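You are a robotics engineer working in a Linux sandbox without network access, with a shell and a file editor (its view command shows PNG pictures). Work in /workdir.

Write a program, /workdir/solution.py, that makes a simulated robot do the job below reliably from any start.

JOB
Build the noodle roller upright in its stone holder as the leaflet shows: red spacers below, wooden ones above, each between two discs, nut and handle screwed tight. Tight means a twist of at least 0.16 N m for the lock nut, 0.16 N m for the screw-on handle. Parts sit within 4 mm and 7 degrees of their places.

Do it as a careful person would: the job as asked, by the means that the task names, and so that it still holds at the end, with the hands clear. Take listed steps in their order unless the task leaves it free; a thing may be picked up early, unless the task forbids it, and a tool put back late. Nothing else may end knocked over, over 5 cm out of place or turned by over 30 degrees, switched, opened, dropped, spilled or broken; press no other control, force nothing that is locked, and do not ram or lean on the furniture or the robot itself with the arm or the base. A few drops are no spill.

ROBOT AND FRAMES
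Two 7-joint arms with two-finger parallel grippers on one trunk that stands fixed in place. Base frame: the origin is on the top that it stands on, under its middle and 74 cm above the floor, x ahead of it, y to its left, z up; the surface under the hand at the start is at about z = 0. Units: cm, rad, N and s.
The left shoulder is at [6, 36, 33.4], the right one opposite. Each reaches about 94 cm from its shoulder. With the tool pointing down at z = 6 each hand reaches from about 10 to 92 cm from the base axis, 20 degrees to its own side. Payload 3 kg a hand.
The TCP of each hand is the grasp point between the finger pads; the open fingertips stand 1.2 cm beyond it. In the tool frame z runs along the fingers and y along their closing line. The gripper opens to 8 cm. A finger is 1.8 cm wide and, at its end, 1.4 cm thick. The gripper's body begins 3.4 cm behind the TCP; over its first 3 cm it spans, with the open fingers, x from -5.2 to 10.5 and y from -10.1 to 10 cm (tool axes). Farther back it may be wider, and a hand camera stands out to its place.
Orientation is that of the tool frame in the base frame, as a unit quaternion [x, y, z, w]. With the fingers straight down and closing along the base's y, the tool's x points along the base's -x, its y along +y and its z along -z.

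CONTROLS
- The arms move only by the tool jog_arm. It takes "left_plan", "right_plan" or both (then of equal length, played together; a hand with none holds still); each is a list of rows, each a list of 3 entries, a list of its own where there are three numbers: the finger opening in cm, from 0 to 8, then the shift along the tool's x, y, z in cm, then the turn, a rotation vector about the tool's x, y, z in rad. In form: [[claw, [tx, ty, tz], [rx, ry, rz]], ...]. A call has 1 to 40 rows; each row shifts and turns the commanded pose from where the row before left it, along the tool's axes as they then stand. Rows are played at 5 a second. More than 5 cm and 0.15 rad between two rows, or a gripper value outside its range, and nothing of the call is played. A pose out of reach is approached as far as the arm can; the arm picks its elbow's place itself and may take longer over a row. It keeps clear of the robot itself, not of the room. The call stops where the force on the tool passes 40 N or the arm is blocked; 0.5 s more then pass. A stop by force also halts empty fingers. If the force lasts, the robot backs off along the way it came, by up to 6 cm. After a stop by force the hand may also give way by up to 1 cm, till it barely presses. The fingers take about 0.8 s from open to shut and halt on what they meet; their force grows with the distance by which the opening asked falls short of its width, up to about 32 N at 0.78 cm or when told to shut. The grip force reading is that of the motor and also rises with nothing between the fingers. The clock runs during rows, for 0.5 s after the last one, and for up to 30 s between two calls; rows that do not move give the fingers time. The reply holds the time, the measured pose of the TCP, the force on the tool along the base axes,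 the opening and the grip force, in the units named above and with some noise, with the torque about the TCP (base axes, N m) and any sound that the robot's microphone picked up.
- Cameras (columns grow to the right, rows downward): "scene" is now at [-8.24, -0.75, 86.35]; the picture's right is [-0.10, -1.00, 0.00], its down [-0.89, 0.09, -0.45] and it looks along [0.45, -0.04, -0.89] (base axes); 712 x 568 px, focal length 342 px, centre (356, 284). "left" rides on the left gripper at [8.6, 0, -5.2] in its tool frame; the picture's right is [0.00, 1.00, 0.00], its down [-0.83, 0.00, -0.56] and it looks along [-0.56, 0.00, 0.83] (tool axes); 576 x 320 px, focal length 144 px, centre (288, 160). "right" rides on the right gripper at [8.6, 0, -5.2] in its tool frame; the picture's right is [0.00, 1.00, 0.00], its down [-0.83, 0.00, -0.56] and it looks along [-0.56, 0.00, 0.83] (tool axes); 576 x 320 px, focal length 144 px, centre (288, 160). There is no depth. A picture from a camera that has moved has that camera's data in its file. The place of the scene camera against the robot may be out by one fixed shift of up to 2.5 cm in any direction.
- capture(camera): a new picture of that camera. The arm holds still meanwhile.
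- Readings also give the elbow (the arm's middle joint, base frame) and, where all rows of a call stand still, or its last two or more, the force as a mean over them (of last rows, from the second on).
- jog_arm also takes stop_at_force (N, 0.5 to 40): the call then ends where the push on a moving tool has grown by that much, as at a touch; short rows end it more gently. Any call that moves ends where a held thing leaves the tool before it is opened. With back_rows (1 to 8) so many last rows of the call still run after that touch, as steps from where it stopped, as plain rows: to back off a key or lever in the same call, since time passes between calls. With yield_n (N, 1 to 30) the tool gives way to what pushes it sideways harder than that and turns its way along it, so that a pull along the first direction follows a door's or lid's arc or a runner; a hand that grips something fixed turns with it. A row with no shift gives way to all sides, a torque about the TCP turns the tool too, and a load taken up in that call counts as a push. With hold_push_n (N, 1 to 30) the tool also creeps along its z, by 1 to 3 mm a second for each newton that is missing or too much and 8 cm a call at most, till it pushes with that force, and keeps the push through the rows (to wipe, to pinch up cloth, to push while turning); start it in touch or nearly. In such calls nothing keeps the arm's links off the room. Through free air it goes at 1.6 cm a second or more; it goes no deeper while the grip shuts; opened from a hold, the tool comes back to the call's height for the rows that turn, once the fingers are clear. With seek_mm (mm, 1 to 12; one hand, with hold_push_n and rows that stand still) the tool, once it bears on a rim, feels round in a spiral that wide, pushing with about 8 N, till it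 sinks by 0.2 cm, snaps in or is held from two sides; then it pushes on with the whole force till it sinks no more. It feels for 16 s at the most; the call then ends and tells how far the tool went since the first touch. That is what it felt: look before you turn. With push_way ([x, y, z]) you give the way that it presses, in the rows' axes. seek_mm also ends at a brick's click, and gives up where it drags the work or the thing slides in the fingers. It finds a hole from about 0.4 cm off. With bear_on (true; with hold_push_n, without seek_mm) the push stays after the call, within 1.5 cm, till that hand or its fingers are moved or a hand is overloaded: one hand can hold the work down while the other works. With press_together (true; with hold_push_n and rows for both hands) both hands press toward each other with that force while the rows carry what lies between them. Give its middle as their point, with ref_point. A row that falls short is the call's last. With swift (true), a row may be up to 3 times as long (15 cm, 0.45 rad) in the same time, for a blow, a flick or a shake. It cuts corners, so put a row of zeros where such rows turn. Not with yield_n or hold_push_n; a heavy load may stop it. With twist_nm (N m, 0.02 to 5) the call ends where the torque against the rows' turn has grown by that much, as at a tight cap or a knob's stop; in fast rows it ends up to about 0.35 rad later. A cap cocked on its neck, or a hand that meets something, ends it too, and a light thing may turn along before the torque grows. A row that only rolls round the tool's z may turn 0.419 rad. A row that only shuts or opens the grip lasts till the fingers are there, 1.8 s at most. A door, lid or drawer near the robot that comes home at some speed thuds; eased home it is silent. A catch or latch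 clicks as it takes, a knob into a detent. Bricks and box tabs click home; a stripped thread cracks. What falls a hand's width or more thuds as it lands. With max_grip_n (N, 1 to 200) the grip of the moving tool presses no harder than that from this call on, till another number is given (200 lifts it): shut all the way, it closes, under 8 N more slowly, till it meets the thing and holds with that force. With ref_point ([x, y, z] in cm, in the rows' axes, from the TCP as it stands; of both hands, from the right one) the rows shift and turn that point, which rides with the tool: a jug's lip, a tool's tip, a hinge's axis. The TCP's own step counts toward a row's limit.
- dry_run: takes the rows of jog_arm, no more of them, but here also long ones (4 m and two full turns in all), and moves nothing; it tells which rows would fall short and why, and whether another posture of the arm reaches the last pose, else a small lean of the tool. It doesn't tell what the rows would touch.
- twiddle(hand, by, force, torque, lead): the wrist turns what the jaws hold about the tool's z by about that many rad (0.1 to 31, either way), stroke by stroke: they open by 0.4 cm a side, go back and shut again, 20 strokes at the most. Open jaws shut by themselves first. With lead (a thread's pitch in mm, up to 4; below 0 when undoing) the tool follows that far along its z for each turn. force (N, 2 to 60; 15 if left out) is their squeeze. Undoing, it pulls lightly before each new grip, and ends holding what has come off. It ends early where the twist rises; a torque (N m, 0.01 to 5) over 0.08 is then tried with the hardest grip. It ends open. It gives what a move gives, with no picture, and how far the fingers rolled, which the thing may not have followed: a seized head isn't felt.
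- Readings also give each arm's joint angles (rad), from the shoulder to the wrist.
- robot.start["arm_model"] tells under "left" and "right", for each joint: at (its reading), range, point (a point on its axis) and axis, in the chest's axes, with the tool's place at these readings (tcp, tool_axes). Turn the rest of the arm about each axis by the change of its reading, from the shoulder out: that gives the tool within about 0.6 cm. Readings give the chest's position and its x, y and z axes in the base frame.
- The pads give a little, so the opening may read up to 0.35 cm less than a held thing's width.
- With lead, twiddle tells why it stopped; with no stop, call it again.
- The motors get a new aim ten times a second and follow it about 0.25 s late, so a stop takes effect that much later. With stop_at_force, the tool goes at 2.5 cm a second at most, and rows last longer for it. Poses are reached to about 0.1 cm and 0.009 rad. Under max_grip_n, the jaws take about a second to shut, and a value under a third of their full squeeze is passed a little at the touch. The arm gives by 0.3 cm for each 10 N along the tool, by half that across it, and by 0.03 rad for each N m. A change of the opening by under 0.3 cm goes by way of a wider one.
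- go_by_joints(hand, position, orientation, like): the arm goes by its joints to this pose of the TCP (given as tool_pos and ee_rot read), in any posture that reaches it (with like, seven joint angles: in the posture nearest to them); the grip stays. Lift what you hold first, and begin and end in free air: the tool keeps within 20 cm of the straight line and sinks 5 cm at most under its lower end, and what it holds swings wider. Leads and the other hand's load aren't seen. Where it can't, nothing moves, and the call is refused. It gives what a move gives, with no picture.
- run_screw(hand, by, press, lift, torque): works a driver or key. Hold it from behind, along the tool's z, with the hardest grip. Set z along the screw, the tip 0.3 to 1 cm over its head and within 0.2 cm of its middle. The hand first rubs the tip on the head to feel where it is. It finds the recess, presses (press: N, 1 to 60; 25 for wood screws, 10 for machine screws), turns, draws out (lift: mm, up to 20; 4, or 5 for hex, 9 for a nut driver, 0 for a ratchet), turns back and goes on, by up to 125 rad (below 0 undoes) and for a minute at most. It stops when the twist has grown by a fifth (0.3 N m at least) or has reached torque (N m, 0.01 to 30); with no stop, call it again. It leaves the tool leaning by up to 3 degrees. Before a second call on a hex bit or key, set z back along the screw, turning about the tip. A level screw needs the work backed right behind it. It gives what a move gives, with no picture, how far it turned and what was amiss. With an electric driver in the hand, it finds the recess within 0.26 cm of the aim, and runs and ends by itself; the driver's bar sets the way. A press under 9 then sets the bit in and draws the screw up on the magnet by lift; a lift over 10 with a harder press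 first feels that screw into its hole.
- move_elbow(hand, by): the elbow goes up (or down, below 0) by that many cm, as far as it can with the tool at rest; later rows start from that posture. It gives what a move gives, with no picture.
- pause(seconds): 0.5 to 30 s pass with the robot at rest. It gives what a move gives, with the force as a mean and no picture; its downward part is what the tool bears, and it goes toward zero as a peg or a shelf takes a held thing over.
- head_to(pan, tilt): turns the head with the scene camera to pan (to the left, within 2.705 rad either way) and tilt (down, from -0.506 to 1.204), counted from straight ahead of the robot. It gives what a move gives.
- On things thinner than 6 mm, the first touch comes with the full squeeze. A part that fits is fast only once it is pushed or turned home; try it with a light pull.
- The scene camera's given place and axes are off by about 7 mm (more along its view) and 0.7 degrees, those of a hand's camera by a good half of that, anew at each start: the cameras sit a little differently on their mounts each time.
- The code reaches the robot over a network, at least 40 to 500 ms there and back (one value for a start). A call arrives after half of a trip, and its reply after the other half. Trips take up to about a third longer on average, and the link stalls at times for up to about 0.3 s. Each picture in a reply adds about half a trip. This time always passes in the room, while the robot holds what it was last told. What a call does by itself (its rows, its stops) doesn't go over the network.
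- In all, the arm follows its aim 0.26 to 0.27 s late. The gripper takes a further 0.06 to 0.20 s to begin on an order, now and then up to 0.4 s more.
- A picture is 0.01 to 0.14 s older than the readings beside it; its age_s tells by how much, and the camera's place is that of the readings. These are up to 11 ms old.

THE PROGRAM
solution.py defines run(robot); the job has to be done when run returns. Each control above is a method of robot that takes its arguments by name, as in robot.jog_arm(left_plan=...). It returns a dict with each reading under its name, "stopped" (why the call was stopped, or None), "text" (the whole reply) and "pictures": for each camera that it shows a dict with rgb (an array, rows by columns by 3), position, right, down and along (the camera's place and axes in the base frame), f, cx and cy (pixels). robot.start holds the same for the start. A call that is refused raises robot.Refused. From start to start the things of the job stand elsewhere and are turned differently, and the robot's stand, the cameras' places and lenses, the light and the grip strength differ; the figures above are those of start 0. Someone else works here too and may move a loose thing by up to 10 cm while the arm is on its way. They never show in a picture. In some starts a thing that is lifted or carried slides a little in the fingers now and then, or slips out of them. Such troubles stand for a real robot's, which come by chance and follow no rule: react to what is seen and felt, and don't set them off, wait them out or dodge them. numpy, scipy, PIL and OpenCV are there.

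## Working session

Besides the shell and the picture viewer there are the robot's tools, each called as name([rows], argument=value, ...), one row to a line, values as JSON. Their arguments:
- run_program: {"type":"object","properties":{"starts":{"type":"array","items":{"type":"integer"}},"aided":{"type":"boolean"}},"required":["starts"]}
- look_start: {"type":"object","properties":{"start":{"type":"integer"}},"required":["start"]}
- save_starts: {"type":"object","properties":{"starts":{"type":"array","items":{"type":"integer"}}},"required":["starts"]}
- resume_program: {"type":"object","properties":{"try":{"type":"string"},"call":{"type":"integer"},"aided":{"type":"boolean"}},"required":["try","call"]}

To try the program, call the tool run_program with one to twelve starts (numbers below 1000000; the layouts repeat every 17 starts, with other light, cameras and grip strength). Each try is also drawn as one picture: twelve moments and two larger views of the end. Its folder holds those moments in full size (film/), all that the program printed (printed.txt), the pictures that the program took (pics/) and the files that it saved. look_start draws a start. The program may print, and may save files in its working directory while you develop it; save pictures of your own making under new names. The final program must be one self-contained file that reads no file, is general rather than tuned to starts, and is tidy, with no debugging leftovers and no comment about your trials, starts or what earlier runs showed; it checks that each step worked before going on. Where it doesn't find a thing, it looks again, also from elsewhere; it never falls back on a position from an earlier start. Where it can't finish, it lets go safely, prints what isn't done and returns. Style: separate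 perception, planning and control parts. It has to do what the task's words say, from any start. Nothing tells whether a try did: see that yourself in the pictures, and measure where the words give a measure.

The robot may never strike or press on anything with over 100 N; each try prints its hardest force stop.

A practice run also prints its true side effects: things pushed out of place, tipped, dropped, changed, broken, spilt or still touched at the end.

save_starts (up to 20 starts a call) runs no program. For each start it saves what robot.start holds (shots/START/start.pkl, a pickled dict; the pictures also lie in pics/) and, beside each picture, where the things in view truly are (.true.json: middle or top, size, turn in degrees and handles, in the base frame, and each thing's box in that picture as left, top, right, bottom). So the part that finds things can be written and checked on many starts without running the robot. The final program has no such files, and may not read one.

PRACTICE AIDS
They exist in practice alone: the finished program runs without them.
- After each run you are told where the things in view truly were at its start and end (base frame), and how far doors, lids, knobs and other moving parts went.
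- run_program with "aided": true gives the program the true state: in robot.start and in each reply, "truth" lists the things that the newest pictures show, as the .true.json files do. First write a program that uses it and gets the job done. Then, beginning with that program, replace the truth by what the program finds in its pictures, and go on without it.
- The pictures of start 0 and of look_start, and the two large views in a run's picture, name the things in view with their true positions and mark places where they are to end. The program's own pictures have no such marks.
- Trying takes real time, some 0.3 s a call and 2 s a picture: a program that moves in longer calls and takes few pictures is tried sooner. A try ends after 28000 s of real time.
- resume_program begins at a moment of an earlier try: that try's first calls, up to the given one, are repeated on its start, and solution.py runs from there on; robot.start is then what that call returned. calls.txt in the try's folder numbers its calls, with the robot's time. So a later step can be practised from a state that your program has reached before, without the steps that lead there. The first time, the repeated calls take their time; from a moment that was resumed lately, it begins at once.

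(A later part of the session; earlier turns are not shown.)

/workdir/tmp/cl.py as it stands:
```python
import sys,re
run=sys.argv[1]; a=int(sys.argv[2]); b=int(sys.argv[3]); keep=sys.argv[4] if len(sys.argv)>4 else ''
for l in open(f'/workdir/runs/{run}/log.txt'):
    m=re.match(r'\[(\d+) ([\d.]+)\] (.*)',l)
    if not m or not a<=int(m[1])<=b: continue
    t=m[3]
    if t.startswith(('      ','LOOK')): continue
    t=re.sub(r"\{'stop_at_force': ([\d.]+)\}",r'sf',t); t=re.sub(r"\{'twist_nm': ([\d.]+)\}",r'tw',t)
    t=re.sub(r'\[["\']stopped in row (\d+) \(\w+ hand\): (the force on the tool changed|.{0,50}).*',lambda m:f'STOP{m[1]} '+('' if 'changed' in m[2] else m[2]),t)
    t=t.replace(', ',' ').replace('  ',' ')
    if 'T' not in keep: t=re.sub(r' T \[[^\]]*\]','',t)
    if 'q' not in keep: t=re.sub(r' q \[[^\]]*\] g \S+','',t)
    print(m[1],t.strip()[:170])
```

run_program(starts=[1,2,3,4,5,6,8,9,10,11,13,14], aided=true)

```text
start 1: the program ran to its end; ended at 1126 s after 624 calls; force stops 0; side effects: none; picture: runs/020_start1/film.png
truly, at the start (base frame, cm): roller spindle middle [22.9, 20.6, 1.0], turned 173.0 degrees; fluted disc middle [23.6, -19.6, 2.2], turned -85.0 degrees; short spacer middle [20.8, 3.1, 0.6], turned -64.0 degrees; fluted disc middle [24.3, -27.8, 2.2], turned -85.0 degrees; short spacer middle [31.6, 20.9, 0.6], turned -83.0 degrees; fluted disc middle [25.0, -36.0, 2.2], turned -85.0 degrees; short spacer middle [34.7, 15.2, 0.6], turned -95.0 degrees; fluted disc middle [25.7, -44.1, 2.2], turned -85.0 degrees; long spacer middle [29.2, 16.1, 1.3], turned 167.0 degrees; fluted disc middle [31.9, -23.0, 2.2], turned -85.0 degrees; long spacer middle [38.0, 9.8, 1.3], turned -108.0 degrees; fluted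 disc middle [32.6, -31.2, 2.2], turned -85.0 degrees; long spacer middle [37.6, 22.1, 1.3], turned -77.0 degrees; fluted disc middle [33.3, -39.4, 2.2], turned -85.0 degrees; lock nut middle [37.0, 28.4, 0.6], turned -62.0 degrees; screw-on handle middle [48.0, 31.1, 4.0], turned -92.0 degrees
truly, at the end (base frame, cm): roller spindle middle [36.6, -3.6, 14.2], turned -125.0 degrees; fluted disc middle [36.6, -3.6, 18.0], turned 132.0 degrees; fluted disc middle [36.6, -3.6, 21.1], turned 177.0 degrees; fluted disc middle [36.6, -3.6, 24.2], turned 178.0 degrees; fluted disc middle [36.5, -3.7, 14.8], turned -138.0 degrees; long spacer middle [36.5, -3.6, 22.7], turned -7.0 degrees; fluted disc middle [36.6, -3.6, 13.0], turned 69.0 degrees; long spacer middle [36.6, -3.7, 16.4], turned -111.0 degrees; fluted disc middle [36.5, -3.6, 11.1], turned 108.0 degrees; long spacer middle [36.6, -3.6, 19.5], turned -126.0 degrees; fluted disc middle [36.5, -3.7, 9.3], turned -169.0 degrees; lock nut middle [36.6, -3.6, 25.3], turned -113.0 degrees; screw-on handle middle [36.6, -3.6, 29.9], turned -153.0 degrees; peg board middle [28.6, -31.5, 1.2], turned -85.0 degrees; leaflet middle [59.6, 4.4, 13.3], turned -81.0 degrees
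[624 1125.7] The roller stands in its holder, with the nut and the handle tight.

start 2: the program ran to its end; ended at 1285 s after 678 calls; force stops 0; side effects: none; picture: runs/020_start2/film.png
truly, at the start (base frame, cm): roller spindle middle [14.7, 0.4, 1.0], turned 154.0 degrees; fluted disc middle [29.5, -29.3, 2.2], turned -98.0 degrees; short spacer middle [36.6, -7.3, 0.6], turned -112.0 degrees; fluted disc middle [28.4, -37.4, 2.2], turned -98.0 degrees; short spacer middle [29.5, 3.3, 0.6], turned -99.0 degrees; fluted disc middle [27.3, -45.5, 2.2], turned -98.0 degrees; short spacer middle [34.6, 1.4, 0.6], turned -88.0 degrees; fluted disc middle [26.2, -53.7, 2.2], turned -98.0 degrees; long spacer middle [22.9, -9.8, 1.3], turned -75.0 degrees; fluted disc middle [36.9, -34.4, 2.2], turned -98.0 degrees; long spacer middle [45.9, -4.7, 1.3], turned 142.0 degrees; fluted disc middle [35.8, -42.6, 2.2], turned -98.0 degrees; long spacer middle [45.6, 4.5, 1.3], turned -59.0 degrees; fluted disc middle [34.7, -50.7, 2.2], turned -98.0 degrees; lock nut middle [23.3, 14.2, 0.6], turned -97.0 degrees; screw-on handle middle [51.5, 15.8, 4.0], turned 49.0 degrees
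truly, at the end (base frame, cm): roller spindle middle [36.5, -18.4, 14.2], turned -112.0 degrees; fluted disc middle [36.5, -18.5, 18.0], turned -70.0 degrees; fluted disc middle [36.5, -18.5, 24.2], turned -75.0 degrees; fluted disc middle [36.5, -18.5, 21.1], turned 120.0 degrees; fluted disc middle [36.5, -18.4, 9.3], turned -106.0 degrees; long spacer middle [36.4, -18.4, 16.4], turned -19.0 degrees; fluted disc middle [36.4, -18.5, 14.8], turned 107.0 degrees; long spacer middle [36.5, -18.4, 22.7], turned 115.0 degrees; fluted disc middle [36.5, -18.5, 13.0], turned -101.0 degrees; long spacer middle [36.5, -18.5, 19.5], turned -82.0 degrees; fluted disc middle [36.4, -18.5, 11.1], turned -56.0 degrees; lock nut middle [36.5, -18.5, 25.3], turned 121.0 degrees; screw-on handle middle [36.5, -18.5, 29.9], turned 58.0 degrees; peg board middle [31.8, -42.0, 1.2], turned -98.0 degrees; leaflet middle [63.4, -26.1, 13.3], turned -88.0 degrees; stone holder middle [36.5, -18.5, 2.5], turned -90.0 degrees
[125 256.2] Setback in part 2 of the stack (red spacer): the red spacer is not in the fingers
[678 1284.8] The roller stands in its holder, with the nut and the handle tight.

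start 3: the program ran to its end; ended at 1220 s after 634 calls; force stops 0; side effects: none; picture: runs/020_start3/film.png
truly, at the start (base frame, cm): roller spindle middle [18.1, 7.0, 1.0], turned -160.0 degrees; fluted disc middle [25.3, -21.0, 2.2], turned -88.0 degrees; short spacer middle [36.7, 0.4, 0.6], turned -87.0 degrees; fluted disc middle [25.5, -29.2, 2.2], turned -88.0 degrees; short spacer middle [34.5, 18.0, 0.6], turned -70.0 degrees; fluted disc middle [25.7, -37.4, 2.2], turned -88.0 degrees; short spacer middle [32.0, 4.0, 0.6], turned -91.0 degrees; fluted disc middle [26.0, -45.6, 2.2], turned -88.0 degrees; long spacer middle [29.8, 9.5, 1.3], turned -102.0 degrees; fluted disc middle [33.4, -24.9, 2.2], turned -88.0 degrees; long spacer middle [39.6, 6.4, 1.3], turned -83.0 degrees; fluted disc middle [33.6, -33.1, 2.2], turned -88.0 degrees; long spacer middle [40.3, 20.2, 1.3], turned -98.0 degrees; fluted disc middle [33.8, -41.3, 2.2], turned -88.0 degrees; lock nut middle [26.3, 22.4, 0.6], turned -119.0 degrees; screw-on handle middle [45.0, 20.7, 4.0], turned 170.0 degrees
truly, at the end (base frame, cm): roller spindle middle [36.5, -8.5, 14.2], turned -27.0 degrees; fluted disc middle [36.5, -8.5, 24.2], turned 114.0 degrees; fluted disc middle [36.5, -8.5, 21.1], turned -175.0 degrees; fluted disc middle [36.6, -8.5, 14.8], turned 167.0 degrees; fluted disc middle [36.5, -8.5, 18.0], turned -85.0 degrees; long spacer middle [36.5, -8.5, 19.5], turned -72.0 degrees; fluted disc middle [36.5, -8.5, 13.0], turned -176.0 degrees; long spacer middle [36.6, -8.4, 16.4], turned -41.0 degrees; fluted disc middle [36.6, -8.4, 9.3], turned 78.0 degrees; long spacer middle [36.5, -8.5, 22.7], turned -156.0 degrees; fluted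 disc middle [36.5, -8.5, 11.1], turned 78.0 degrees; lock nut middle [36.5, -8.5, 25.3], turned -158.0 degrees; screw-on handle middle [36.5, -8.5, 29.9], turned 140.0 degrees; peg board middle [29.6, -33.2, 1.2], turned -88.0 degrees; leaflet middle [59.6, -16.5, 13.3], turned -88.0 degrees
[634 1219.8] The roller stands in its holder, with the nut and the handle tight.

start 4: the program ran to its end; ended at 1273 s after 635 calls; force stops 0; side effects: none; picture: runs/020_start4/film.png
truly, at the start (base frame, cm): roller spindle middle [14.6, 6.0, 1.0], turned -167.0 degrees; fluted disc middle [25.5, -26.1, 2.2], turned -69.0 degrees; short spacer middle [31.3, 3.5, 0.6], turned -91.0 degrees; fluted disc middle [28.6, -33.7, 2.2], turned -69.0 degrees; short spacer middle [30.6, 14.6, 0.6], turned -114.0 degrees; fluted disc middle [31.6, -41.4, 2.2], turned -69.0 degrees; short spacer middle [44.6, 13.0, 0.6], turned -145.0 degrees; fluted disc middle [34.6, -49.0, 2.2], turned -69.0 degrees; long spacer middle [26.5, 1.3, 1.3], turned -94.0 degrees; fluted disc middle [34.5, -27.0, 2.2], turned -69.0 degrees; long spacer middle [39.8, 4.3, 1.3], turned -9.0 degrees; fluted disc middle [37.5, -34.6, 2.2], turned -69.0 degrees; long spacer middle [38.1, 17.2, 1.3], turned -67.0 degrees; fluted disc middle [40.5, -42.3, 2.2], turned -69.0 degrees; lock nut middle [35.9, 24.3, 0.6], turned -113.0 degrees; screw-on handle middle [46.1, 23.9, 4.0], turned -120.0 degrees
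truly, at the end (base frame, cm): roller spindle middle [36.5, -8.4, 14.2], turned -128.0 degrees; fluted disc middle [36.5, -8.4, 24.2], turned -143.0 degrees; fluted disc middle [36.5, -8.4, 21.1], turned -21.0 degrees; fluted disc middle [36.5, -8.3, 11.1], turned -106.0 degrees; fluted disc middle [36.5, -8.4, 13.0], turned -142.0 degrees; long spacer middle [36.5, -8.3, 22.7], turned -114.0 degrees; fluted disc middle [36.4, -8.4, 18.0], turned 82.0 degrees; long spacer middle [36.5, -8.4, 16.4], turned -35.0 degrees; fluted disc middle [36.5, -8.4, 14.8], turned 22.0 degrees; long spacer middle [36.4, -8.3, 19.5], turned -60.0 degrees; fluted disc middle [36.5, -8.4, 9.3], turned -49.0 degrees; lock nut middle [36.5, -8.4, 26.2], turned -172.0 degrees; screw-on handle middle [46.1, 23.9, 4.0], turned -120.0 degrees; peg board middle [33.8, -36.1, 1.2], turned -69.0 degrees
[47 112.4] Setback in standing the spindle in the holder: a part is no longer where it was
[505 993.9] Setback in screwing the lock nut tight: the lock nut does not sit on the thread
[538 1065.1] Setback in screwing the lock nut tight: no lock nut is within reach
[569 1130.8] Setback in screwing the lock nut tight: no lock nut is within reach
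[603 1206.9] Setback in screwing the lock nut tight: no lock nut is within reach
[633 1262.1] Setback in screwing the lock nut tight: no lock nut is within reach
[635 1272.5] Not done: screwing the lock nut tight; screwing the handle tight; the last check

start 5: the program ran to its end; ended at 1534 s after 747 calls; force stops 0; side effects: none; picture: runs/020_start5/film.png
truly, at the start (base frame, cm): roller spindle middle [17.1, 11.2, 1.0], turned 138.0 degrees; fluted disc middle [20.0, -21.4, 2.2], turned -91.0 degrees; short spacer middle [27.5, -4.8, 0.6], turned -123.0 degrees; fluted disc middle [19.9, -29.6, 2.2], turned -91.0 degrees; short spacer middle [35.9, 6.1, 0.6], turned 61.0 degrees; fluted disc middle [19.7, -37.8, 2.2], turned -91.0 degrees; short spacer middle [36.5, 13.5, 0.6], turned -85.0 degrees; long spacer middle [31.8, 14.4, 1.3], turned 177.0 degrees; fluted disc middle [27.9, -25.6, 2.2], turned -91.0 degrees; long spacer middle [43.0, 4.3, 1.3], turned -89.0 degrees; fluted disc middle [27.8, -33.8, 2.2], turned -91.0 degrees; long spacer middle [46.4, 12.8, 1.3], turned -101.0 degrees; fluted disc middle [27.6, -42.0, 2.2], turned -91.0 degrees; lock nut middle [26.7, 27.2, 0.6], turned -119.0 degrees; screw-on handle middle [39.8, 27.8, 4.0], turned -89.0 degrees; leaflet middle [56.5, -13.5, 13.3], turned -92.0 degrees
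truly, at the end (base frame, cm): roller spindle middle [36.5, -8.5, 14.2], turned -99.0 degrees; fluted disc middle [36.6, -8.5, 14.8], turned 104.0 degrees; fluted disc middle [36.6, -8.5, 18.0], turned -105.0 degrees; fluted disc middle [19.7, -37.8, 2.2], turned -91.0 degrees; fluted disc middle [36.6, -8.5, 21.1], turned -120.0 degrees; long spacer middle [36.6, -8.5, 16.4], turned 150.0 degrees; fluted disc middle [36.6, -8.5, 9.3], turned -142.0 degrees; long spacer middle [36.5, -8.5, 22.7], turned -104.0 degrees; fluted disc middle [36.6, -8.5, 13.0], turned -137.0 degrees; long spacer middle [36.6, -8.5, 19.5], turned 180.0 degrees; fluted disc middle [36.6, -8.5, 11.1], turned -172.0 degrees; lock nut middle [26.7, 27.2, 0.6], turned -119.0 degrees; screw-on handle middle [39.8, 27.8, 4.0], turned -89.0 degrees; peg board middle [23.8, -33.8, 1.2], turned -91.0 degrees; leaflet middle [56.5, -13.5, 13.3], turned -92.0 degrees
[42 103.7] Setback in standing the spindle in the holder: the spindle or a part beside it is no longer where it was
[302 650.7] Setback in part 7 of the stack (disc): the fingers did not get round the disc
[518 1076.6] Setback in part 13 of the stack (disc): the fingers did not get round the disc
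[574 1189.4] Setback in part 13 of the stack (disc): no disc is within reach
[623 1293.4] Setback in part 13 of the stack (disc): no disc is within reach
[673 1398.0] Setback in part 13 of the stack (disc): no disc is within reach
[745 1531.1] Setback in part 13 of the stack (disc): no disc is within reach
[747 1533.9] Not done: part 13 of the stack (disc); screwing the lock nut tight; screwing the handle tight; the last check

start 6: the program ran to its end; ended at 1338 s after 729 calls; force stops 0; side effects: none; picture: runs/020_start6/film.png
truly, at the start (base frame, cm): roller spindle middle [24.0, 19.5, 1.0], turned 171.0 degrees; fluted disc middle [29.3, -23.3, 2.2], turned -73.0 degrees; short spacer middle [26.7, 2.4, 0.6], turned -116.0 degrees; fluted disc middle [31.8, -31.1, 2.2], turned -73.0 degrees; short spacer middle [33.8, 18.7, 0.6], turned -97.0 degrees; fluted disc middle [34.2, -39.0, 2.2], turned -73.0 degrees; short spacer middle [40.1, 5.8, 0.6], turned -117.0 degrees; fluted disc middle [36.6, -46.8, 2.2], turned -73.0 degrees; long spacer middle [33.8, 12.3, 1.3], turned -67.0 degrees; fluted disc middle [38.2, -24.8, 2.2], turned -73.0 degrees; long spacer middle [47.3, 2.0, 1.3], turned -76.0 degrees; fluted disc middle [40.6, -32.7, 2.2], turned -73.0 degrees; long spacer middle [46.1, 13.9, 1.3], turned 48.0 degrees; fluted disc middle [43.1, -40.5, 2.2], turned -73.0 degrees; lock nut middle [40.9, 26.1, 0.6], turned -65.0 degrees; screw-on handle middle [43.3, 20.2, 4.0], turned -120.0 degrees
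truly, at the end (base frame, cm): roller spindle middle [36.5, -8.6, 14.2], turned 175.0 degrees; fluted disc middle [36.5, -8.6, 24.2], turned 158.0 degrees; fluted disc middle [36.5, -8.5, 18.0], turned 67.0 degrees; fluted disc middle [36.5, -8.6, 21.1], turned 70.0 degrees; fluted disc middle [36.5, -8.6, 14.8], turned -67.0 degrees; long spacer middle [36.5, -8.6, 22.7], turned -110.0 degrees; fluted disc middle [36.6, -8.6, 13.0], turned -91.0 degrees; long spacer middle [36.6, -8.6, 16.4], turned 75.0 degrees; fluted disc middle [36.5, -8.6, 11.1], turned -80.0 degrees; long spacer middle [36.5, -8.6, 19.5], turned -145.0 degrees; fluted disc middle [36.6, -8.6, 9.3], turned -79.0 degrees; lock nut middle [36.5, -8.6, 25.3], turned -40.0 degrees; screw-on handle middle [36.5, -8.6, 29.9], turned 180.0 degrees; peg board middle [36.5, -34.4, 1.2], turned -73.0 degrees; leaflet middle [64.1, -17.5, 13.3], turned -91.0 degrees
[107 215.1] Setback in part 2 of the stack (red spacer): the red spacer or a part beside it is no longer where it was
[470 867.8] Setback in screwing the lock nut tight: no lock nut is within reach
[729 1338.4] The roller stands in its holder, with the nut and the handle tight.

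start 8: the program ran to its end; ended at 1533 s after 700 calls; force stops 0; side effects: none; picture: runs/020_start8/film.png
truly, at the start (base frame, cm): roller spindle middle [26.3, 22.4, 1.0], turned 167.0 degrees; fluted disc middle [28.4, -24.6, 2.2], turned -79.0 degrees; short spacer middle [39.7, 2.7, 0.6], turned -77.0 degrees; fluted disc middle [29.9, -32.7, 2.2], turned -79.0 degrees; short spacer middle [33.1, 10.5, 0.6], turned 43.0 degrees; fluted disc middle [31.4, -40.8, 2.2], turned -79.0 degrees; short spacer middle [47.2, 1.0, 0.6], turned -77.0 degrees; fluted disc middle [33.0, -48.8, 2.2], turned -79.0 degrees; long spacer middle [27.3, -1.3, 1.3], turned -111.0 degrees; fluted disc middle [37.0, -27.2, 2.2], turned -79.0 degrees; long spacer middle [45.8, 7.0, 1.3], turned -119.0 degrees; fluted disc middle [38.6, -35.3, 2.2], turned -79.0 degrees; long spacer middle [46.2, 13.9, 1.3], turned 160.0 degrees; fluted disc middle [40.1, -43.3, 2.2], turned -79.0 degrees; lock nut middle [21.4, 24.4, 0.6], turned -91.0 degrees; screw-on handle middle [41.8, 28.6, 4.0], turned -85.0 degrees
truly, at the end (base frame, cm): roller spindle middle [36.6, -8.5, 14.2], turned -82.0 degrees; fluted disc middle [36.6, -8.5, 24.2], turned 172.0 degrees; fluted disc middle [36.6, -8.5, 21.1], turned 139.0 degrees; fluted disc middle [36.6, -8.6, 11.1], turned 171.0 degrees; fluted disc middle [36.5, -8.6, 18.0], turned -149.0 degrees; long spacer middle [36.6, -8.5, 22.7], turned -116.0 degrees; fluted disc middle [36.5, -8.6, 14.8], turned -72.0 degrees; long spacer middle [36.6, -8.5, 19.5], turned 113.0 degrees; fluted disc middle [36.6, -8.6, 13.0], turned -38.0 degrees; long spacer middle [36.6, -8.5, 16.4], turned -125.0 degrees; fluted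 disc middle [36.5, -8.6, 9.3], turned -39.0 degrees; lock nut middle [36.6, -8.5, 25.3], turned -86.0 degrees; screw-on handle middle [36.6, -8.5, 29.9], turned -119.0 degrees; peg board middle [34.6, -36.0, 1.2], turned -79.0 degrees
[220 496.2] Setback in part 6 of the stack (red spacer): the red spacer is not in the fingers
[266 611.4] Setback in part 6 of the stack (red spacer): the red spacer is not in the fingers
[700 1532.8] The roller stands in its holder, with the nut and the handle tight.

start 9: the program ran to its end; ended at 2092 s after 1150 calls; force stops 0; side effects: none; picture: runs/020_start9/film.png
truly, at the start (base frame, cm): roller spindle middle [16.9, 19.9, 1.0], turned 158.0 degrees; fluted disc middle [32.5, -23.7, 2.2], turned -98.0 degrees; short spacer middle [27.3, 0.4, 0.6], turned -92.0 degrees; fluted disc middle [31.3, -31.8, 2.2], turned -98.0 degrees; short spacer middle [41.3, 6.1, 0.6], turned -99.0 degrees; fluted disc middle [30.1, -39.9, 2.2], turned -98.0 degrees; short spacer middle [32.2, 10.8, 0.6], turned -85.0 degrees; fluted disc middle [28.9, -48.0, 2.2], turned -98.0 degrees; long spacer middle [21.2, 1.0, 1.3], turned -88.0 degrees; fluted disc middle [39.8, -28.9, 2.2], turned -98.0 degrees; long spacer middle [32.9, 5.1, 1.3], turned 171.0 degrees; fluted disc middle [38.6, -37.1, 2.2], turned -98.0 degrees; long spacer middle [40.6, 12.7, 1.3], turned -110.0 degrees; fluted disc middle [37.4, -45.2, 2.2], turned -98.0 degrees; lock nut middle [29.3, 28.8, 0.6], turned -90.0 degrees; screw-on handle middle [36.5, 27.2, 4.0], turned -100.0 degrees
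truly, at the end (base frame, cm): roller spindle middle [31.0, -8.7, 14.2], turned -128.0 degrees; fluted disc middle [31.0, -8.7, 24.2], turned 110.0 degrees; short spacer middle [31.0, -8.7, 13.9], turned -27.0 degrees; fluted disc middle [30.9, -8.7, 9.3], turned 65.0 degrees; short spacer middle [31.0, -8.7, 10.2], turned -36.0 degrees; fluted disc middle [31.0, -8.7, 21.1], turned 170.0 degrees; short spacer middle [31.0, -8.6, 12.1], turned -155.0 degrees; fluted disc middle [31.0, -8.7, 13.0], turned 60.0 degrees; fluted disc middle [31.0, -8.7, 11.1], turned -58.0 degrees; long spacer middle [31.0, -8.7, 16.4], turned -63.0 degrees; fluted disc middle [31.0, -8.7, 18.0], turned -130.0 degrees; fluted disc middle [31.0, -8.7, 14.8], turned -83.0 degrees; lock nut middle [30.9, -8.7, 25.1], turned 162.0 degrees; screw-on handle middle [36.5, 27.2, 4.0], turned -100.0 degrees; stone holder middle [31.0, -8.7, 2.5], turned -90.0 degrees; peg board middle [34.6, -36.5, 1.2], turned -98.0 degrees
[501 880.5] Setback in screwing the lock nut tight: the lock nut is not in the fingers
[679 1204.9] Setback in screwing the lock nut tight: the lock nut does not come tight
[837 1501.1] Setback in screwing the lock nut tight: the lock nut does not come tight
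[998 1799.4] Setback in screwing the lock nut tight: the lock nut does not come tight
[1146 2081.7] Setback in screwing the lock nut tight: the lock nut does not come tight
[1150 2091.6] Not done: screwing the lock nut tight; screwing the handle tight; the last check

start 10: the program ran to its end; ended at 1309 s after 724 calls; force stops 0; side effects: none; picture: runs/020_start10/film.png
truly, at the start (base frame, cm): roller spindle middle [14.7, 8.7, 1.0], turned 161.0 degrees; fluted disc middle [31.7, -23.7, 2.2], turned -90.0 degrees; short spacer middle [27.3, 0.9, 0.6], turned 136.0 degrees; fluted disc middle [31.7, -31.9, 2.2], turned -90.0 degrees; short spacer middle [29.1, 16.9, 0.6], turned -62.0 degrees; fluted disc middle [31.8, -40.1, 2.2], turned -90.0 degrees; short spacer middle [40.5, 10.8, 0.6], turned -74.0 degrees; fluted disc middle [31.8, -48.3, 2.2], turned -90.0 degrees; long spacer middle [26.6, 11.0, 1.3], turned -72.0 degrees; fluted disc middle [39.7, -27.7, 2.2], turned -90.0 degrees; long spacer middle [40.6, 3.9, 1.3], turned -110.0 degrees; fluted disc middle [39.8, -35.9, 2.2], turned -90.0 degrees; long spacer middle [46.8, 7.1, 1.3], turned -71.0 degrees; fluted disc middle [39.8, -44.1, 2.2], turned -90.0 degrees; lock nut middle [27.9, 22.4, 0.6], turned -99.0 degrees; screw-on handle middle [46.1, 16.0, 4.0], turned -105.0 degrees
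truly, at the end (base frame, cm): roller spindle middle [36.6, -8.5, 14.2], turned -93.0 degrees; fluted disc middle [36.6, -8.5, 24.2], turned 167.0 degrees; fluted disc middle [36.6, -8.6, 18.0], turned 92.0 degrees; fluted disc middle [36.6, -8.5, 14.8], turned -87.0 degrees; fluted disc middle [36.7, -8.5, 21.1], turned -179.0 degrees; long spacer middle [36.6, -8.5, 19.5], turned -104.0 degrees; fluted disc middle [36.6, -8.5, 11.1], turned -109.0 degrees; long spacer middle [36.6, -8.5, 16.4], turned 61.0 degrees; fluted disc middle [36.6, -8.6, 13.0], turned -49.0 degrees; long spacer middle [36.6, -8.5, 22.7], turned -101.0 degrees; fluted disc middle [36.6, -8.5, 9.3], turned -48.0 degrees; lock nut middle [36.6, -8.5, 25.3], turned -7.0 degrees; screw-on handle middle [36.6, -8.5, 29.9], turned -150.0 degrees; peg board middle [35.8, -35.9, 1.2], turned -90.0 degrees; leaflet middle [57.9, -18.8, 13.3], turned -86.0 degrees
[391 714.4] Setback in part 12 of the stack (wooden spacer): no wooden spacer is within reach
[424 769.5] Setback in part 12 of the stack (wooden spacer): no wooden spacer is within reach
[456 830.5] Setback in part 12 of the stack (wooden spacer): no wooden spacer is within reach
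[724 1309.1] The roller stands in its holder, with the nut and the handle tight.

start 11: the program ran to its end; ended at 1366 s after 708 calls; force stops 0; side effects: none; picture: runs/020_start11/film.png
truly, at the start (base frame, cm): roller spindle middle [13.1, 11.2, 1.0], turned 145.0 degrees; fluted disc middle [33.1, -25.3, 2.2], turned -104.0 degrees; short spacer middle [14.8, -12.9, 0.6], turned -79.0 degrees; fluted disc middle [31.1, -33.3, 2.2], turned -104.0 degrees; short spacer middle [23.5, 13.6, 0.6], turned -94.0 degrees; fluted disc middle [29.2, -41.2, 2.2], turned -104.0 degrees; short spacer middle [34.2, 8.5, 0.6], turned -107.0 degrees; fluted disc middle [27.2, -49.2, 2.2], turned -104.0 degrees; long spacer middle [27.5, 6.2, 1.3], turned 72.0 degrees; fluted disc middle [39.9, -31.2, 2.2], turned -104.0 degrees; long spacer middle [44.0, -12.9, 1.3], turned -100.0 degrees; fluted disc middle [37.9, -39.2, 2.2], turned -104.0 degrees; long spacer middle [37.0, 13.9, 1.3], turned -46.0 degrees; fluted disc middle [36.0, -47.1, 2.2], turned -104.0 degrees; lock nut middle [30.9, 17.6, 0.6], turned -65.0 degrees; screw-on handle middle [35.0, 23.5, 4.0], turned -111.0 degrees
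truly, at the end (base frame, cm): roller spindle middle [31.5, -13.6, 14.2], turned -119.0 degrees; fluted disc middle [31.5, -13.6, 18.0], turned -73.0 degrees; fluted disc middle [27.2, -30.4, 1.1], turned -103.0 degrees; fluted disc middle [31.5, -13.6, 21.1], turned -165.0 degrees; fluted disc middle [31.6, -13.6, 9.3], turned -114.0 degrees; long spacer middle [31.5, -13.6, 19.5], turned 107.0 degrees; fluted disc middle [31.5, -13.6, 11.1], turned -53.0 degrees; long spacer middle [44.0, -12.9, 1.3], turned -100.0 degrees; fluted disc middle [31.6, -13.6, 13.0], turned -104.0 degrees; long spacer middle [31.5, -13.6, 16.4], turned -14.0 degrees; fluted disc middle [31.5, -13.6, 14.8], turned 29.0 degrees; lock nut middle [30.9, 17.6, 0.6], turned -65.0 degrees; screw-on handle middle [35.0, 23.5, 4.0], turned -111.0 degrees; peg board middle [33.2, -38.7, 1.2], turned -104.0 degrees; leaflet middle [57.8, -12.3, 13.3], turned -88.0 degrees
[181 342.5] Setback in part 4 of the stack (red spacer): the red spacer is not in the fingers
[312 608.2] Setback in part 7 of the stack (disc): the disc is not in the fingers
[484 923.7] Setback in part 11 of the stack (disc): the disc is not in the fingers
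[522 997.0] Setback in part 11 of the stack (disc): the disc is not in the fingers
[582 1118.2] Setback in part 12 of the stack (wooden spacer): no wooden spacer is within reach
[611 1168.1] Setback in part 12 of the stack (wooden spacer): no wooden spacer is within reach
[640 1228.3] Setback in part 12 of the stack (wooden spacer): no wooden spacer is within reach
[674 1295.2] Setback in part 12 of the stack (wooden spacer): no wooden spacer is within reach
[706 1363.1] Setback in part 12 of the stack (wooden spacer): no wooden spacer is within reach
[708 1366.4] Not done: part 12 of the stack (wooden spacer); part 13 of the stack (disc); screwing the lock nut tight; screwing the handle tigh

start 13: the program ran to its end; ended at 1419 s after 778 calls; force stops 0; side effects: none; picture: runs/020_start13/film.png
truly, at the start (base frame, cm): roller spindle middle [16.2, 6.6, 1.0], turned -170.0 degrees; fluted disc middle [30.6, -35.2, 2.2], turned -82.0 degrees; short spacer middle [21.1, -15.7, 0.6], turned -136.0 degrees; fluted disc middle [31.7, -43.3, 2.2], turned -82.0 degrees; short spacer middle [33.4, -4.5, 0.6], turned 54.0 degrees; fluted disc middle [32.9, -51.5, 2.2], turned -82.0 degrees; short spacer middle [45.4, 1.1, 0.6], turned -66.0 degrees; fluted disc middle [34.0, -59.6, 2.2], turned -82.0 degrees; long spacer middle [27.1, -11.5, 1.3], turned -113.0 degrees; fluted disc middle [39.1, -38.1, 2.2], turned -82.0 degrees; long spacer middle [43.0, -6.7, 1.3], turned -105.0 degrees; fluted disc middle [40.2, -46.3, 2.2], turned -82.0 degrees; long spacer middle [52.5, 3.3, 1.3], turned -97.0 degrees; fluted disc middle [41.4, -54.4, 2.2], turned -82.0 degrees; lock nut middle [27.3, 12.5, 0.6], turned -114.0 degrees; screw-on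 handle middle [44.8, 7.2, 4.0], turned -94.0 degrees
truly, at the end (base frame, cm): roller spindle middle [36.6, -18.5, 14.2], turned -47.0 degrees; fluted disc middle [36.6, -18.5, 18.0], turned 73.0 degrees; fluted disc middle [36.6, -18.5, 24.2], turned -57.0 degrees; fluted disc middle [36.6, -18.5, 21.1], turned -153.0 degrees; fluted disc middle [36.6, -18.5, 11.1], turned -97.0 degrees; long spacer middle [36.6, -18.4, 22.7], turned -155.0 degrees; fluted disc middle [36.5, -18.5, 14.8], turned -48.0 degrees; long spacer middle [36.6, -18.5, 16.4], turned 172.0 degrees; fluted disc middle [36.6, -18.4, 13.0], turned -3.0 degrees; long spacer middle [36.6, -18.5, 19.5], turned -143.0 degrees; fluted disc middle [36.5, -18.5, 9.3], turned -160.0 degrees; lock nut middle [36.6, -18.5, 25.3], turned -92.0 degrees; screw-on handle middle [36.6, -18.5, 29.9], turned -15.0 degrees; peg board middle [36.3, -46.9, 1.2], turned -82.0 degrees; leaflet middle [60.0, -31.0, 13.3], turned -97.0 degrees; stone holder middle [36.5, -18.5, 2.5], turned -90.0 degrees
[320 595.8] Setback in part 7 of the stack (disc): the disc has fallen beside the spindle
[778 1419.1] The roller stands in its holder, with the nut and the handle tight.

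start 14: the program ran to its end; ended at 1164 s after 631 calls; force stops 0; side effects: none; picture: runs/020_start14/film.png
truly, at the start (base frame, cm): roller spindle middle [16.0, 6.9, 1.0], turned -178.0 degrees; fluted disc middle [26.2, -22.2, 2.2], turned -104.0 degrees; short spacer middle [31.8, 5.7, 0.6], turned -71.0 degrees; fluted disc middle [24.2, -30.2, 2.2], turned -104.0 degrees; short spacer middle [28.7, 18.7, 0.6], turned -87.0 degrees; fluted disc middle [22.2, -38.1, 2.2], turned -104.0 degrees; short spacer middle [36.9, 6.5, 0.6], turned -81.0 degrees; long spacer middle [31.7, 11.9, 1.3], turned -60.0 degrees; fluted disc middle [33.0, -28.2, 2.2], turned -104.0 degrees; long spacer middle [42.7, 6.3, 1.3], turned -104.0 degrees; fluted disc middle [31.0, -36.1, 2.2], turned -104.0 degrees; long spacer middle [42.0, 16.5, 1.3], turned 124.0 degrees; fluted disc middle [29.0, -44.1, 2.2], turned -104.0 degrees; lock nut middle [26.1, 12.4, 0.6], turned -67.0 degrees; screw-on handle middle [39.3, 26.6, 4.0], turned -66.0 degrees; leaflet middle [61.1, -0.2, 13.3], turned -92.0 degrees
truly, at the end (base frame, cm): roller spindle middle [36.6, -8.6, 14.2], turned -101.0 degrees; fluted disc middle [36.6, -8.5, 14.8], turned -68.0 degrees; fluted disc middle [36.6, -8.6, 18.0], turned 122.0 degrees; fluted disc middle [36.6, -8.5, 24.2], turned 164.0 degrees; fluted disc middle [36.6, -8.6, 21.1], turned -106.0 degrees; long spacer middle [36.6, -8.5, 22.7], turned -61.0 degrees; fluted disc middle [36.6, -8.6, 13.0], turned -175.0 degrees; long spacer middle [36.6, -8.5, 16.4], turned -145.0 degrees; fluted disc middle [36.5, -8.6, 9.3], turned 123.0 degrees; long spacer middle [36.6, -8.5, 19.5], turned -166.0 degrees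; fluted disc middle [36.6, -8.6, 11.1], turned 123.0 degrees; lock nut middle [36.6, -8.6, 25.3], turned 70.0 degrees; screw-on handle middle [36.6, -8.6, 29.9], turned -141.0 degrees; peg board middle [27.1, -35.1, 1.2], turned -104.0 degrees
[631 1163.5] The roller stands in its holder, with the nut and the handle tight.
```

```bash
cd /workdir; for r in runs/020_*; do echo $r $(tail -1 $r/log.txt | cut -c1-50); done; python3 tmp/cl.py 020_start4 478 512 | cut -c1-160
```

```text
runs/020_start1 [624 1125.7] REAL 2710 cpu 73 {'jog_arm': array([
runs/020_start10 [724 1309.1] REAL 2986 cpu 110 {'jog_arm': array([
runs/020_start11 [708 1366.4] REAL 1817 cpu 178 {'jog_arm': array([
runs/020_start13 [778 1419.1] REAL 3402 cpu 102 {'jog_arm': array([
runs/020_start14 [631 1163.5] REAL 2701 cpu 74 {'jog_arm': array([
runs/020_start2 [678 1284.8] REAL 2768 cpu 86 {'jog_arm': array([
runs/020_start3 [634 1219.8] REAL 3164 cpu 72 {'jog_arm': array([
runs/020_start4 [635 1272.5] REAL 1729 cpu 147 {'jog_arm': array([
runs/020_start5 [747 1533.9] REAL 1882 cpu 165 {'jog_arm': array([
runs/020_start6 [729 1338.4] REAL 3506 cpu 104 {'jog_arm': array([
runs/020_start8 [700 1532.8] REAL 3502 cpu 104 {'jog_arm': array([
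runs/020_start9 [1150 2091.6] REAL 8489 cpu 116 {'jog_arm': array(
478 l jog 2 [35.89 24.44 8.36] F [-0.5 0.0 -0.4] w 4.83
479 l jog 17 sf [35.91 24.45 1.37] F [0.7 -0.1 -1.0] w 4.83
480 l jog 2 [35.91 24.45 1.36] F [0.7 -0.5 1.1] w 2.79
481 l jog 5 [35.87 24.42 8.35] F [0.1 -0.3 -0.3] w 2.79
482 l go_  [34.0 27.9 15.5] F [-0.7 0.7 -0.6] w 2.79
483 l go_  [45.85 31.47 20.99] F [-0.1 0.1 -1.4] w 2.79
484 l go_  [41.99 36.02 33.0] F [1.1 -1.0 0.3] w 2.79
484 TRAVEL left 0.1s of 9 cost 0.0 q [ 0.03 -0.59 -0.03 2.64 -0.02 1.09 -1.91]
485 r jog 1 [42.03 -46.0 32.99] F [0.3 -1.8 0.3] w 5.0
486 r go_  [30.16 -33.58 29.89] F [0.2 -0.1 0.1] w 5.0
487 r go_  [37.66 -15.09 7.33] F [0.2 0.3 0.0] w 5.0
488 DRY every row is in reach
488 TRAVEL right 0.3s of 32 cost 0.8 q [-0.1  0.46 0.18 2.58 1.43 1.25 0.13]
489 r jog 10 sf [36.96 -11.1 7.41] F [0.3 -0.5 0.1] w 5.0
490 r jog 2 [36.95 -11.21 7.28] F [-0.1 -0.3 -0.3] w 5.0
491 r jog 2 [36.88 -11.09 7.3] F [0.6 1.4 0.2] w 5.0
492 r jog 2 [36.99 -11.12 7.29] F [-0.8 -0.1 -0.2] w 5.0
493 r jog 6 sf [36.64 -9.12 7.32] F [0.0 -0.1 0.1] w 5.0
494 r jog 2 [36.6 -9.11 7.32] F [-1.5 0.0 1.2] w 2.52
495 l go_  [41.18 -11.56 35.16] F [-0.2 0.2 -1.0] w 2.78
496 l go_  [36.42 -8.36 31.96] F [-0.9 0.5 -0.2] w 2.78
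497 DRY every row is in reach
497 TRAVEL left 0.5s of 48 cost 0.0 q [-0.56 0.48 1.66 2.09 -0.53 1.15 -1.79]
498 TIP [36.52 -8.38 27.4 ] moved [ 0.07 -0.03 0. ] ([36.5 -8.4 14.2] 0 -128.0)
499 l jog 2 [36.52 -8.36 29.67] F [-0.9 0.2 -0.5] w 2.78
500 l jog 8 sf [36.54 -8.37 27.03] F [-0.8 -0.1 -0.2] w 2.78 STOP8
501 l jog 3 [36.55 -8.37 27.03] F [0.2 -0.3 -0.7] w 4.8
502 l jog 14 sf [36.55 -8.32 32.5] F [-0.9 0.2 0.0] w 4.8
503 l go_  [36.52 -8.39 34.04] F [-0.7 -0.3 -0.3] w 4.8
504 DRY every row is in reach
504 TRAVEL left 0.3s of 24 cost 0.0 q [-0.53 0.67 1.73 2.04 -0.69 1.29 0.68]
505 PRINT Setback in screwing the lock nut tight: the lock nut does not sit on the thread
506 l jog 3 [36.52 -8.39 34.04] F [-0.3 -0.6 -0.1] w 4.8
507 r jog 3 [36.57 -9.11 7.31] F [0.8 0.5 0.2] w 4.84
508 r jog 14 sf [37.51 -14.5 7.32] F [0.9 0.4 -0.5] w 4.84
509 l go_  [38.45 -14.07 38.49] F [1.0 0.0 -0.2] w 4.8
510 l go_  [49.31 4.88 35.01] F [-0.5 0.4 -0.2] w 4.8
511 l go_  [51.95 26.26 39.53] F [0.2 1.4 -0.7] w 4.8
512 l go_  [42.02 35.99 33.06] F [0.3 0.6 0.5] w 4.8
512 TRAVEL left 0.2s of 9 cost 0.0 q [ 0.05 -0.59 -0.05 2.64 -0.03 1.09 -1.9 ]
```

```bash
cd /workdir && grep -E "STEP|ONTOP|PRINT" runs/020_start9/log.txt | cut -c1-110; python3 tmp/cl.py 020_start9 440 505 | cut -c1-150
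```

```text
[0 0] STEP finding the parts
[32 64.6] STEP standing the spindle in the holder
[69 153.2] STEP part 1 of the stack (disc)
[94 202.5] ONTOP disc True
[97 209.5] STEP part 2 of the stack (red spacer)
[121 252.5] ONTOP red spacer True
[123 257.6] STEP part 3 of the stack (disc)
[149 302.9] ONTOP disc True
[152 309.1] STEP part 4 of the stack (red spacer)
[180 360.2] ONTOP red spacer True
[182 365.3] STEP part 5 of the stack (disc)
[206 414.0] ONTOP disc True
[208 419.9] STEP part 6 of the stack (red spacer)
[235 470.8] ONTOP red spacer True
[238 476.7] STEP part 7 of the stack (disc)
[262 518.4] ONTOP disc True
[265 525.3] STEP part 8 of the stack (wooden spacer)
[288 565.6] ONTOP wooden spacer True
[290 570.8] STEP part 9 of the stack (disc)
[315 611.9] ONTOP disc True
[317 616.5] STEP part 10 of the stack (wooden spacer)
[341 656.2] ONTOP wooden spacer True
[344 662.3] STEP part 11 of the stack (disc)
[406 745.3] ONTOP disc True
[408 749.8] STEP part 12 of the stack (wooden spacer)
[430 782.3] ONTOP wooden spacer True
[433 789.1] STEP part 13 of the stack (disc)
[487 857.8] ONTOP disc True
[489 862.0] STEP screwing the lock nut tight
[501 880.5] PRINT Setback in screwing the lock nut tight: the lock nut is not in the fingers
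[679 1204.9] PRINT Setback in screwing the lock nut tight: the lock nut does not come tight
[837 1501.1] PRINT Setback in screwing the lock nut tight: the lock nut does not come tight
[998 1799.4] PRINT Setback in screwing the lock nut tight: the lock nut does not come tight
[1146 2081.7] PRINT Setback in screwing the lock nut tight: the lock nut does not come tight
[1146 2081.7] STEP letting go
[1150 2091.6] PRINT Not done: screwing the lock nut tight; screwing the handle tight; the last check
440 NEAR disc [ 32.4 -23.78  2.2 ] moved [-0.02 -0.02 0. ] true[32.5 -23.7 2.2] tilt 0 err[-0.1 -0.08 0. ]
441 r jog 2 [32.42 -23.78 9.74] F [0.2 1.2 -0.2] w 6.8
442 r jog 17 sf [32.39 -23.81 2.66] F [0.9 0.3 0.4] w 6.8
443 r jog 2 [32.38 -23.81 2.67] F [-1.1 1.1 -0.5] w 5.0
444 r jog 5 [32.35 -23.74 9.61] F [0.5 0.5 0.0] w 5.0
445 r go_  [37.43 -35.88 17.37] F [-1.1 0.5 -0.9] w 5.0
446 REFUSED go_by_joints right [43.25 -2.08 70.97] it found no way there; nothing moved
447 r go_  [46.04 -8.72 43.61] F [0.6 -0.9 -0.8] w 5.0
448 REFUSED go_by_joints right [43.25 -2.08 70.97] it found no way there; nothing moved
449 r jog 13 [43.28 -2.12 71.02] F [1.0 0.1 -1.3] w 4.95
450 r go_  [31.43 -8.59 31.39] F [0.1 0.6 -0.7] w 4.95
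451 DRY every row is in reach
451 TRAVEL right 0.7s of 48 cost 0.0 q [ 1.98 -1.02 -0.99 2.57 -0.82 1.38 0.46]
452 TIP [31.18 -8.99 27.4 ] moved [-0.26 -0.39 0. ] ([31.5 -8.5 14.2] 0 -120.0)
453 r jog 2 [31.21 -9.03 29.05] F [-0.6 0.1 -1.1] w 4.95
454 r jog 7 sf [31.23 -8.93 28.15] F [0.1 0.6 -0.5] w 4.95 STOP4
455 r jog 2 [31.21 -8.93 29.02] F [-0.1 -0.1 -0.1] w 4.95
456 r jog 2 [31.28 -9.06 31.16] F [1.3 -0.1 -0.3] w 4.95
457 TIP [31.2 -8.94 27.4 ] moved [0.01 0.05 0. ] ([31.5 -8.5 14.2] 0 -120.0)
457 HELD disc [-0.01 0.  0.46] [-0. 0. -1.] -> [ 0.74 0.01 -0. ] true[30.9 -9.6 30.6] tilt 3 err[0.38 0.55 0.1 ]
458 r jog 2 [31.5 -8.37 28.97] F [-0.5 0.5 -0.8] w 4.95
459 r jog 2 [31.62 -8.29 29.11] F [0.4 -0.4 -0.3] w 4.95
460 r jog 2 [31.61 -8.39 29.07] F [-0.3 0.7 -0.6] w 4.95
461 r jog 7 sf [31.49 -8.33 28.14] F [-0.8 0.7 0.3] w 4.95 STOP4
462 r jog 2 [31.39 -8.43 29.13] F [0.9 -0.1 -0.3] w 4.95
463 r jog 2 [31.5 -8.47 29.09] F [0.0 -0.9 -0.4] w 4.95
464 r jog 2 [31.47 -8.57 28.98] F [0.1 -0.1 -0.5] w 4.95
465 r jog 2 [31.42 -8.55 29.01] F [0.0 0.9 -1.3] w 4.95
466 r jog 7 sf [31.45 -8.47 28.14] F [-0.5 0.4 1.8] w 4.95 STOP4
467 r jog 2 [31.45 -8.48 29.05] F [0.0 0.0 -1.2] w 4.95
468 r jog 2 [31.73 -8.13 29.01] F [0.0 0.9 -0.2] w 4.95
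469 r jog 2 [31.72 -8.13 29.1] F [0.8 0.3 -1.0] w 4.95
470 r jog 2 [31.61 -8.11 29.08] F [0.8 0.5 -1.1] w 4.95
471 r jog 7 sf [31.66 -8.16 28.08] F [-0.1 0.8 -1.3] w 4.95 STOP4
472 r jog 2 [31.61 -8.15 28.93] F [0.8 -0.4 -0.4] w 4.95
473 r jog 2 [31.37 -8.24 29.14] F [-0.1 -0.7 0.0] w 4.95
474 r jog 2 [31.35 -8.25 29.04] F [-0.8 -0.1 -0.6] w 4.95
475 r jog 7 sf [31.39 -8.23 28.14] F [0.3 0.7 1.3] w 4.95 STOP4
476 r jog 2 [31.36 -8.23 29.09] F [0.1 0.4 -0.9] w 4.95
477 r jog 2 [31.73 -8.41 29.05] F [0.2 -0.2 -0.2] w 4.95
478 r jog 7 sf [31.79 -8.41 28.14] F [-0.1 0.6 0.6] w 4.95 STOP4
479 r jog 2 [31.85 -8.43 29.02] F [0.0 0.8 -0.4] w 4.95
480 r jog 2 [31.35 -8.75 29.08] F [0.4 0.4 -0.4] w 4.95
481 r jog 7 sf [31.32 -8.69 28.14] F [-0.5 -0.1 0.6] w 4.95 STOP4
482 r jog 2 [31.29 -8.69 29.03] F [0.8 -0.3 -0.4] w 4.95
483 r jog 2 [31.84 -7.97 29.06] F [-0.2 -0.6 -0.4] w 4.95
484 r jog 7 sf [31.69 -7.88 26.35] F [0.3 -0.2 -0.2] w 4.95
485 r jog 3 [31.69 -7.88 26.34] F [-0.8 -0.6 -0.7] w 6.81
486 r jog 14 sf [31.76 -7.99 31.81] F [0.2 0.3 0.1] w 6.81
487 ONTOP disc True
488 r go_  [46.85 -36.83 40.35] F [0.4 0.3 -0.1] w 6.81
489 r go_  [41.95 -45.97 32.98] F [0.7 0.6 -0.4] w 6.81
489 TRAVEL right 0.1s of 9 cost 0.0 q [ 1.07 -1.27 -1.02 2.51 -0.95 1.62 -1.2 ]
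489 STEP screwing the lock nut tight
491 l jog 1 [42.01 35.95 32.97] F [0.1 0.6 0.1] w 4.76
492 l go_  [37.8 23.71 46.54] F [-0.4 0.3 0.6] w 4.76
493 l go_  [44.89 18.9 27.0] F [-1.1 -0.5 -1.1] w 4.76
494 l go_  [19.27 26.94 8.85] F [-0.6 -0.6 0.1] w 4.76
495 l go_  [29.37 28.59 8.33] F [0.2 -0.2 -0.4] w 4.76
496 DRY every row is in reach
496 TRAVEL left 0.9s of 46 cost 0.0 q [-0.42 0.24 0.89 2.7  2.58 -0.34 1.51]
497 NEAR lock nut [29.35 28.74 0.55] moved [0.05 0.17 0. ] true[29.3 28.8 0.6] tilt 0 err[ 0.05 -0.06 -0.05]
498 l jog 2 [29.4 28.78 8.37] F [0.2 0.5 1.1] w 4.76
499 l jog 17 sf [29.31 28.76 1.38] F [-0.1 0.0 0.3] w 4.76
500 l jog 2 [29.31 28.76 1.37] F [-0.1 0.0 -0.9] w 2.82
501 l jog 5 [29.33 28.81 8.44] F [0.0 -0.1 0.2] w 0.0
501 PRINT Setback in screwing the lock nut tight: the lock nut is not in the fingers
502 l jog 3 [29.34 28.8 8.42] F [-0.6 0.3 0.9] w 4.86
503 r jog 3 [41.99 -45.98 33.03] F [-0.2 0.3 -0.2] w 6.81
504 l go_  [30.61 29.8 17.86] F [-0.4 -0.1 1.1] w 4.86
505 l go_  [41.95 36.0 32.97] F [-0.7 0.4 1.1] w 4.86
505 TRAVEL left 0.4s of 9 cost 0.0 q [ 0.03 -0.59 -0.03 2.64 -0.02 1.09 -1.91]
505 TRAVEL right 0.1s of 9 cost 0.0 q [ 1.07 -1.27 -1.02 2.51 -0.95 1.62 -1.2 ]
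```

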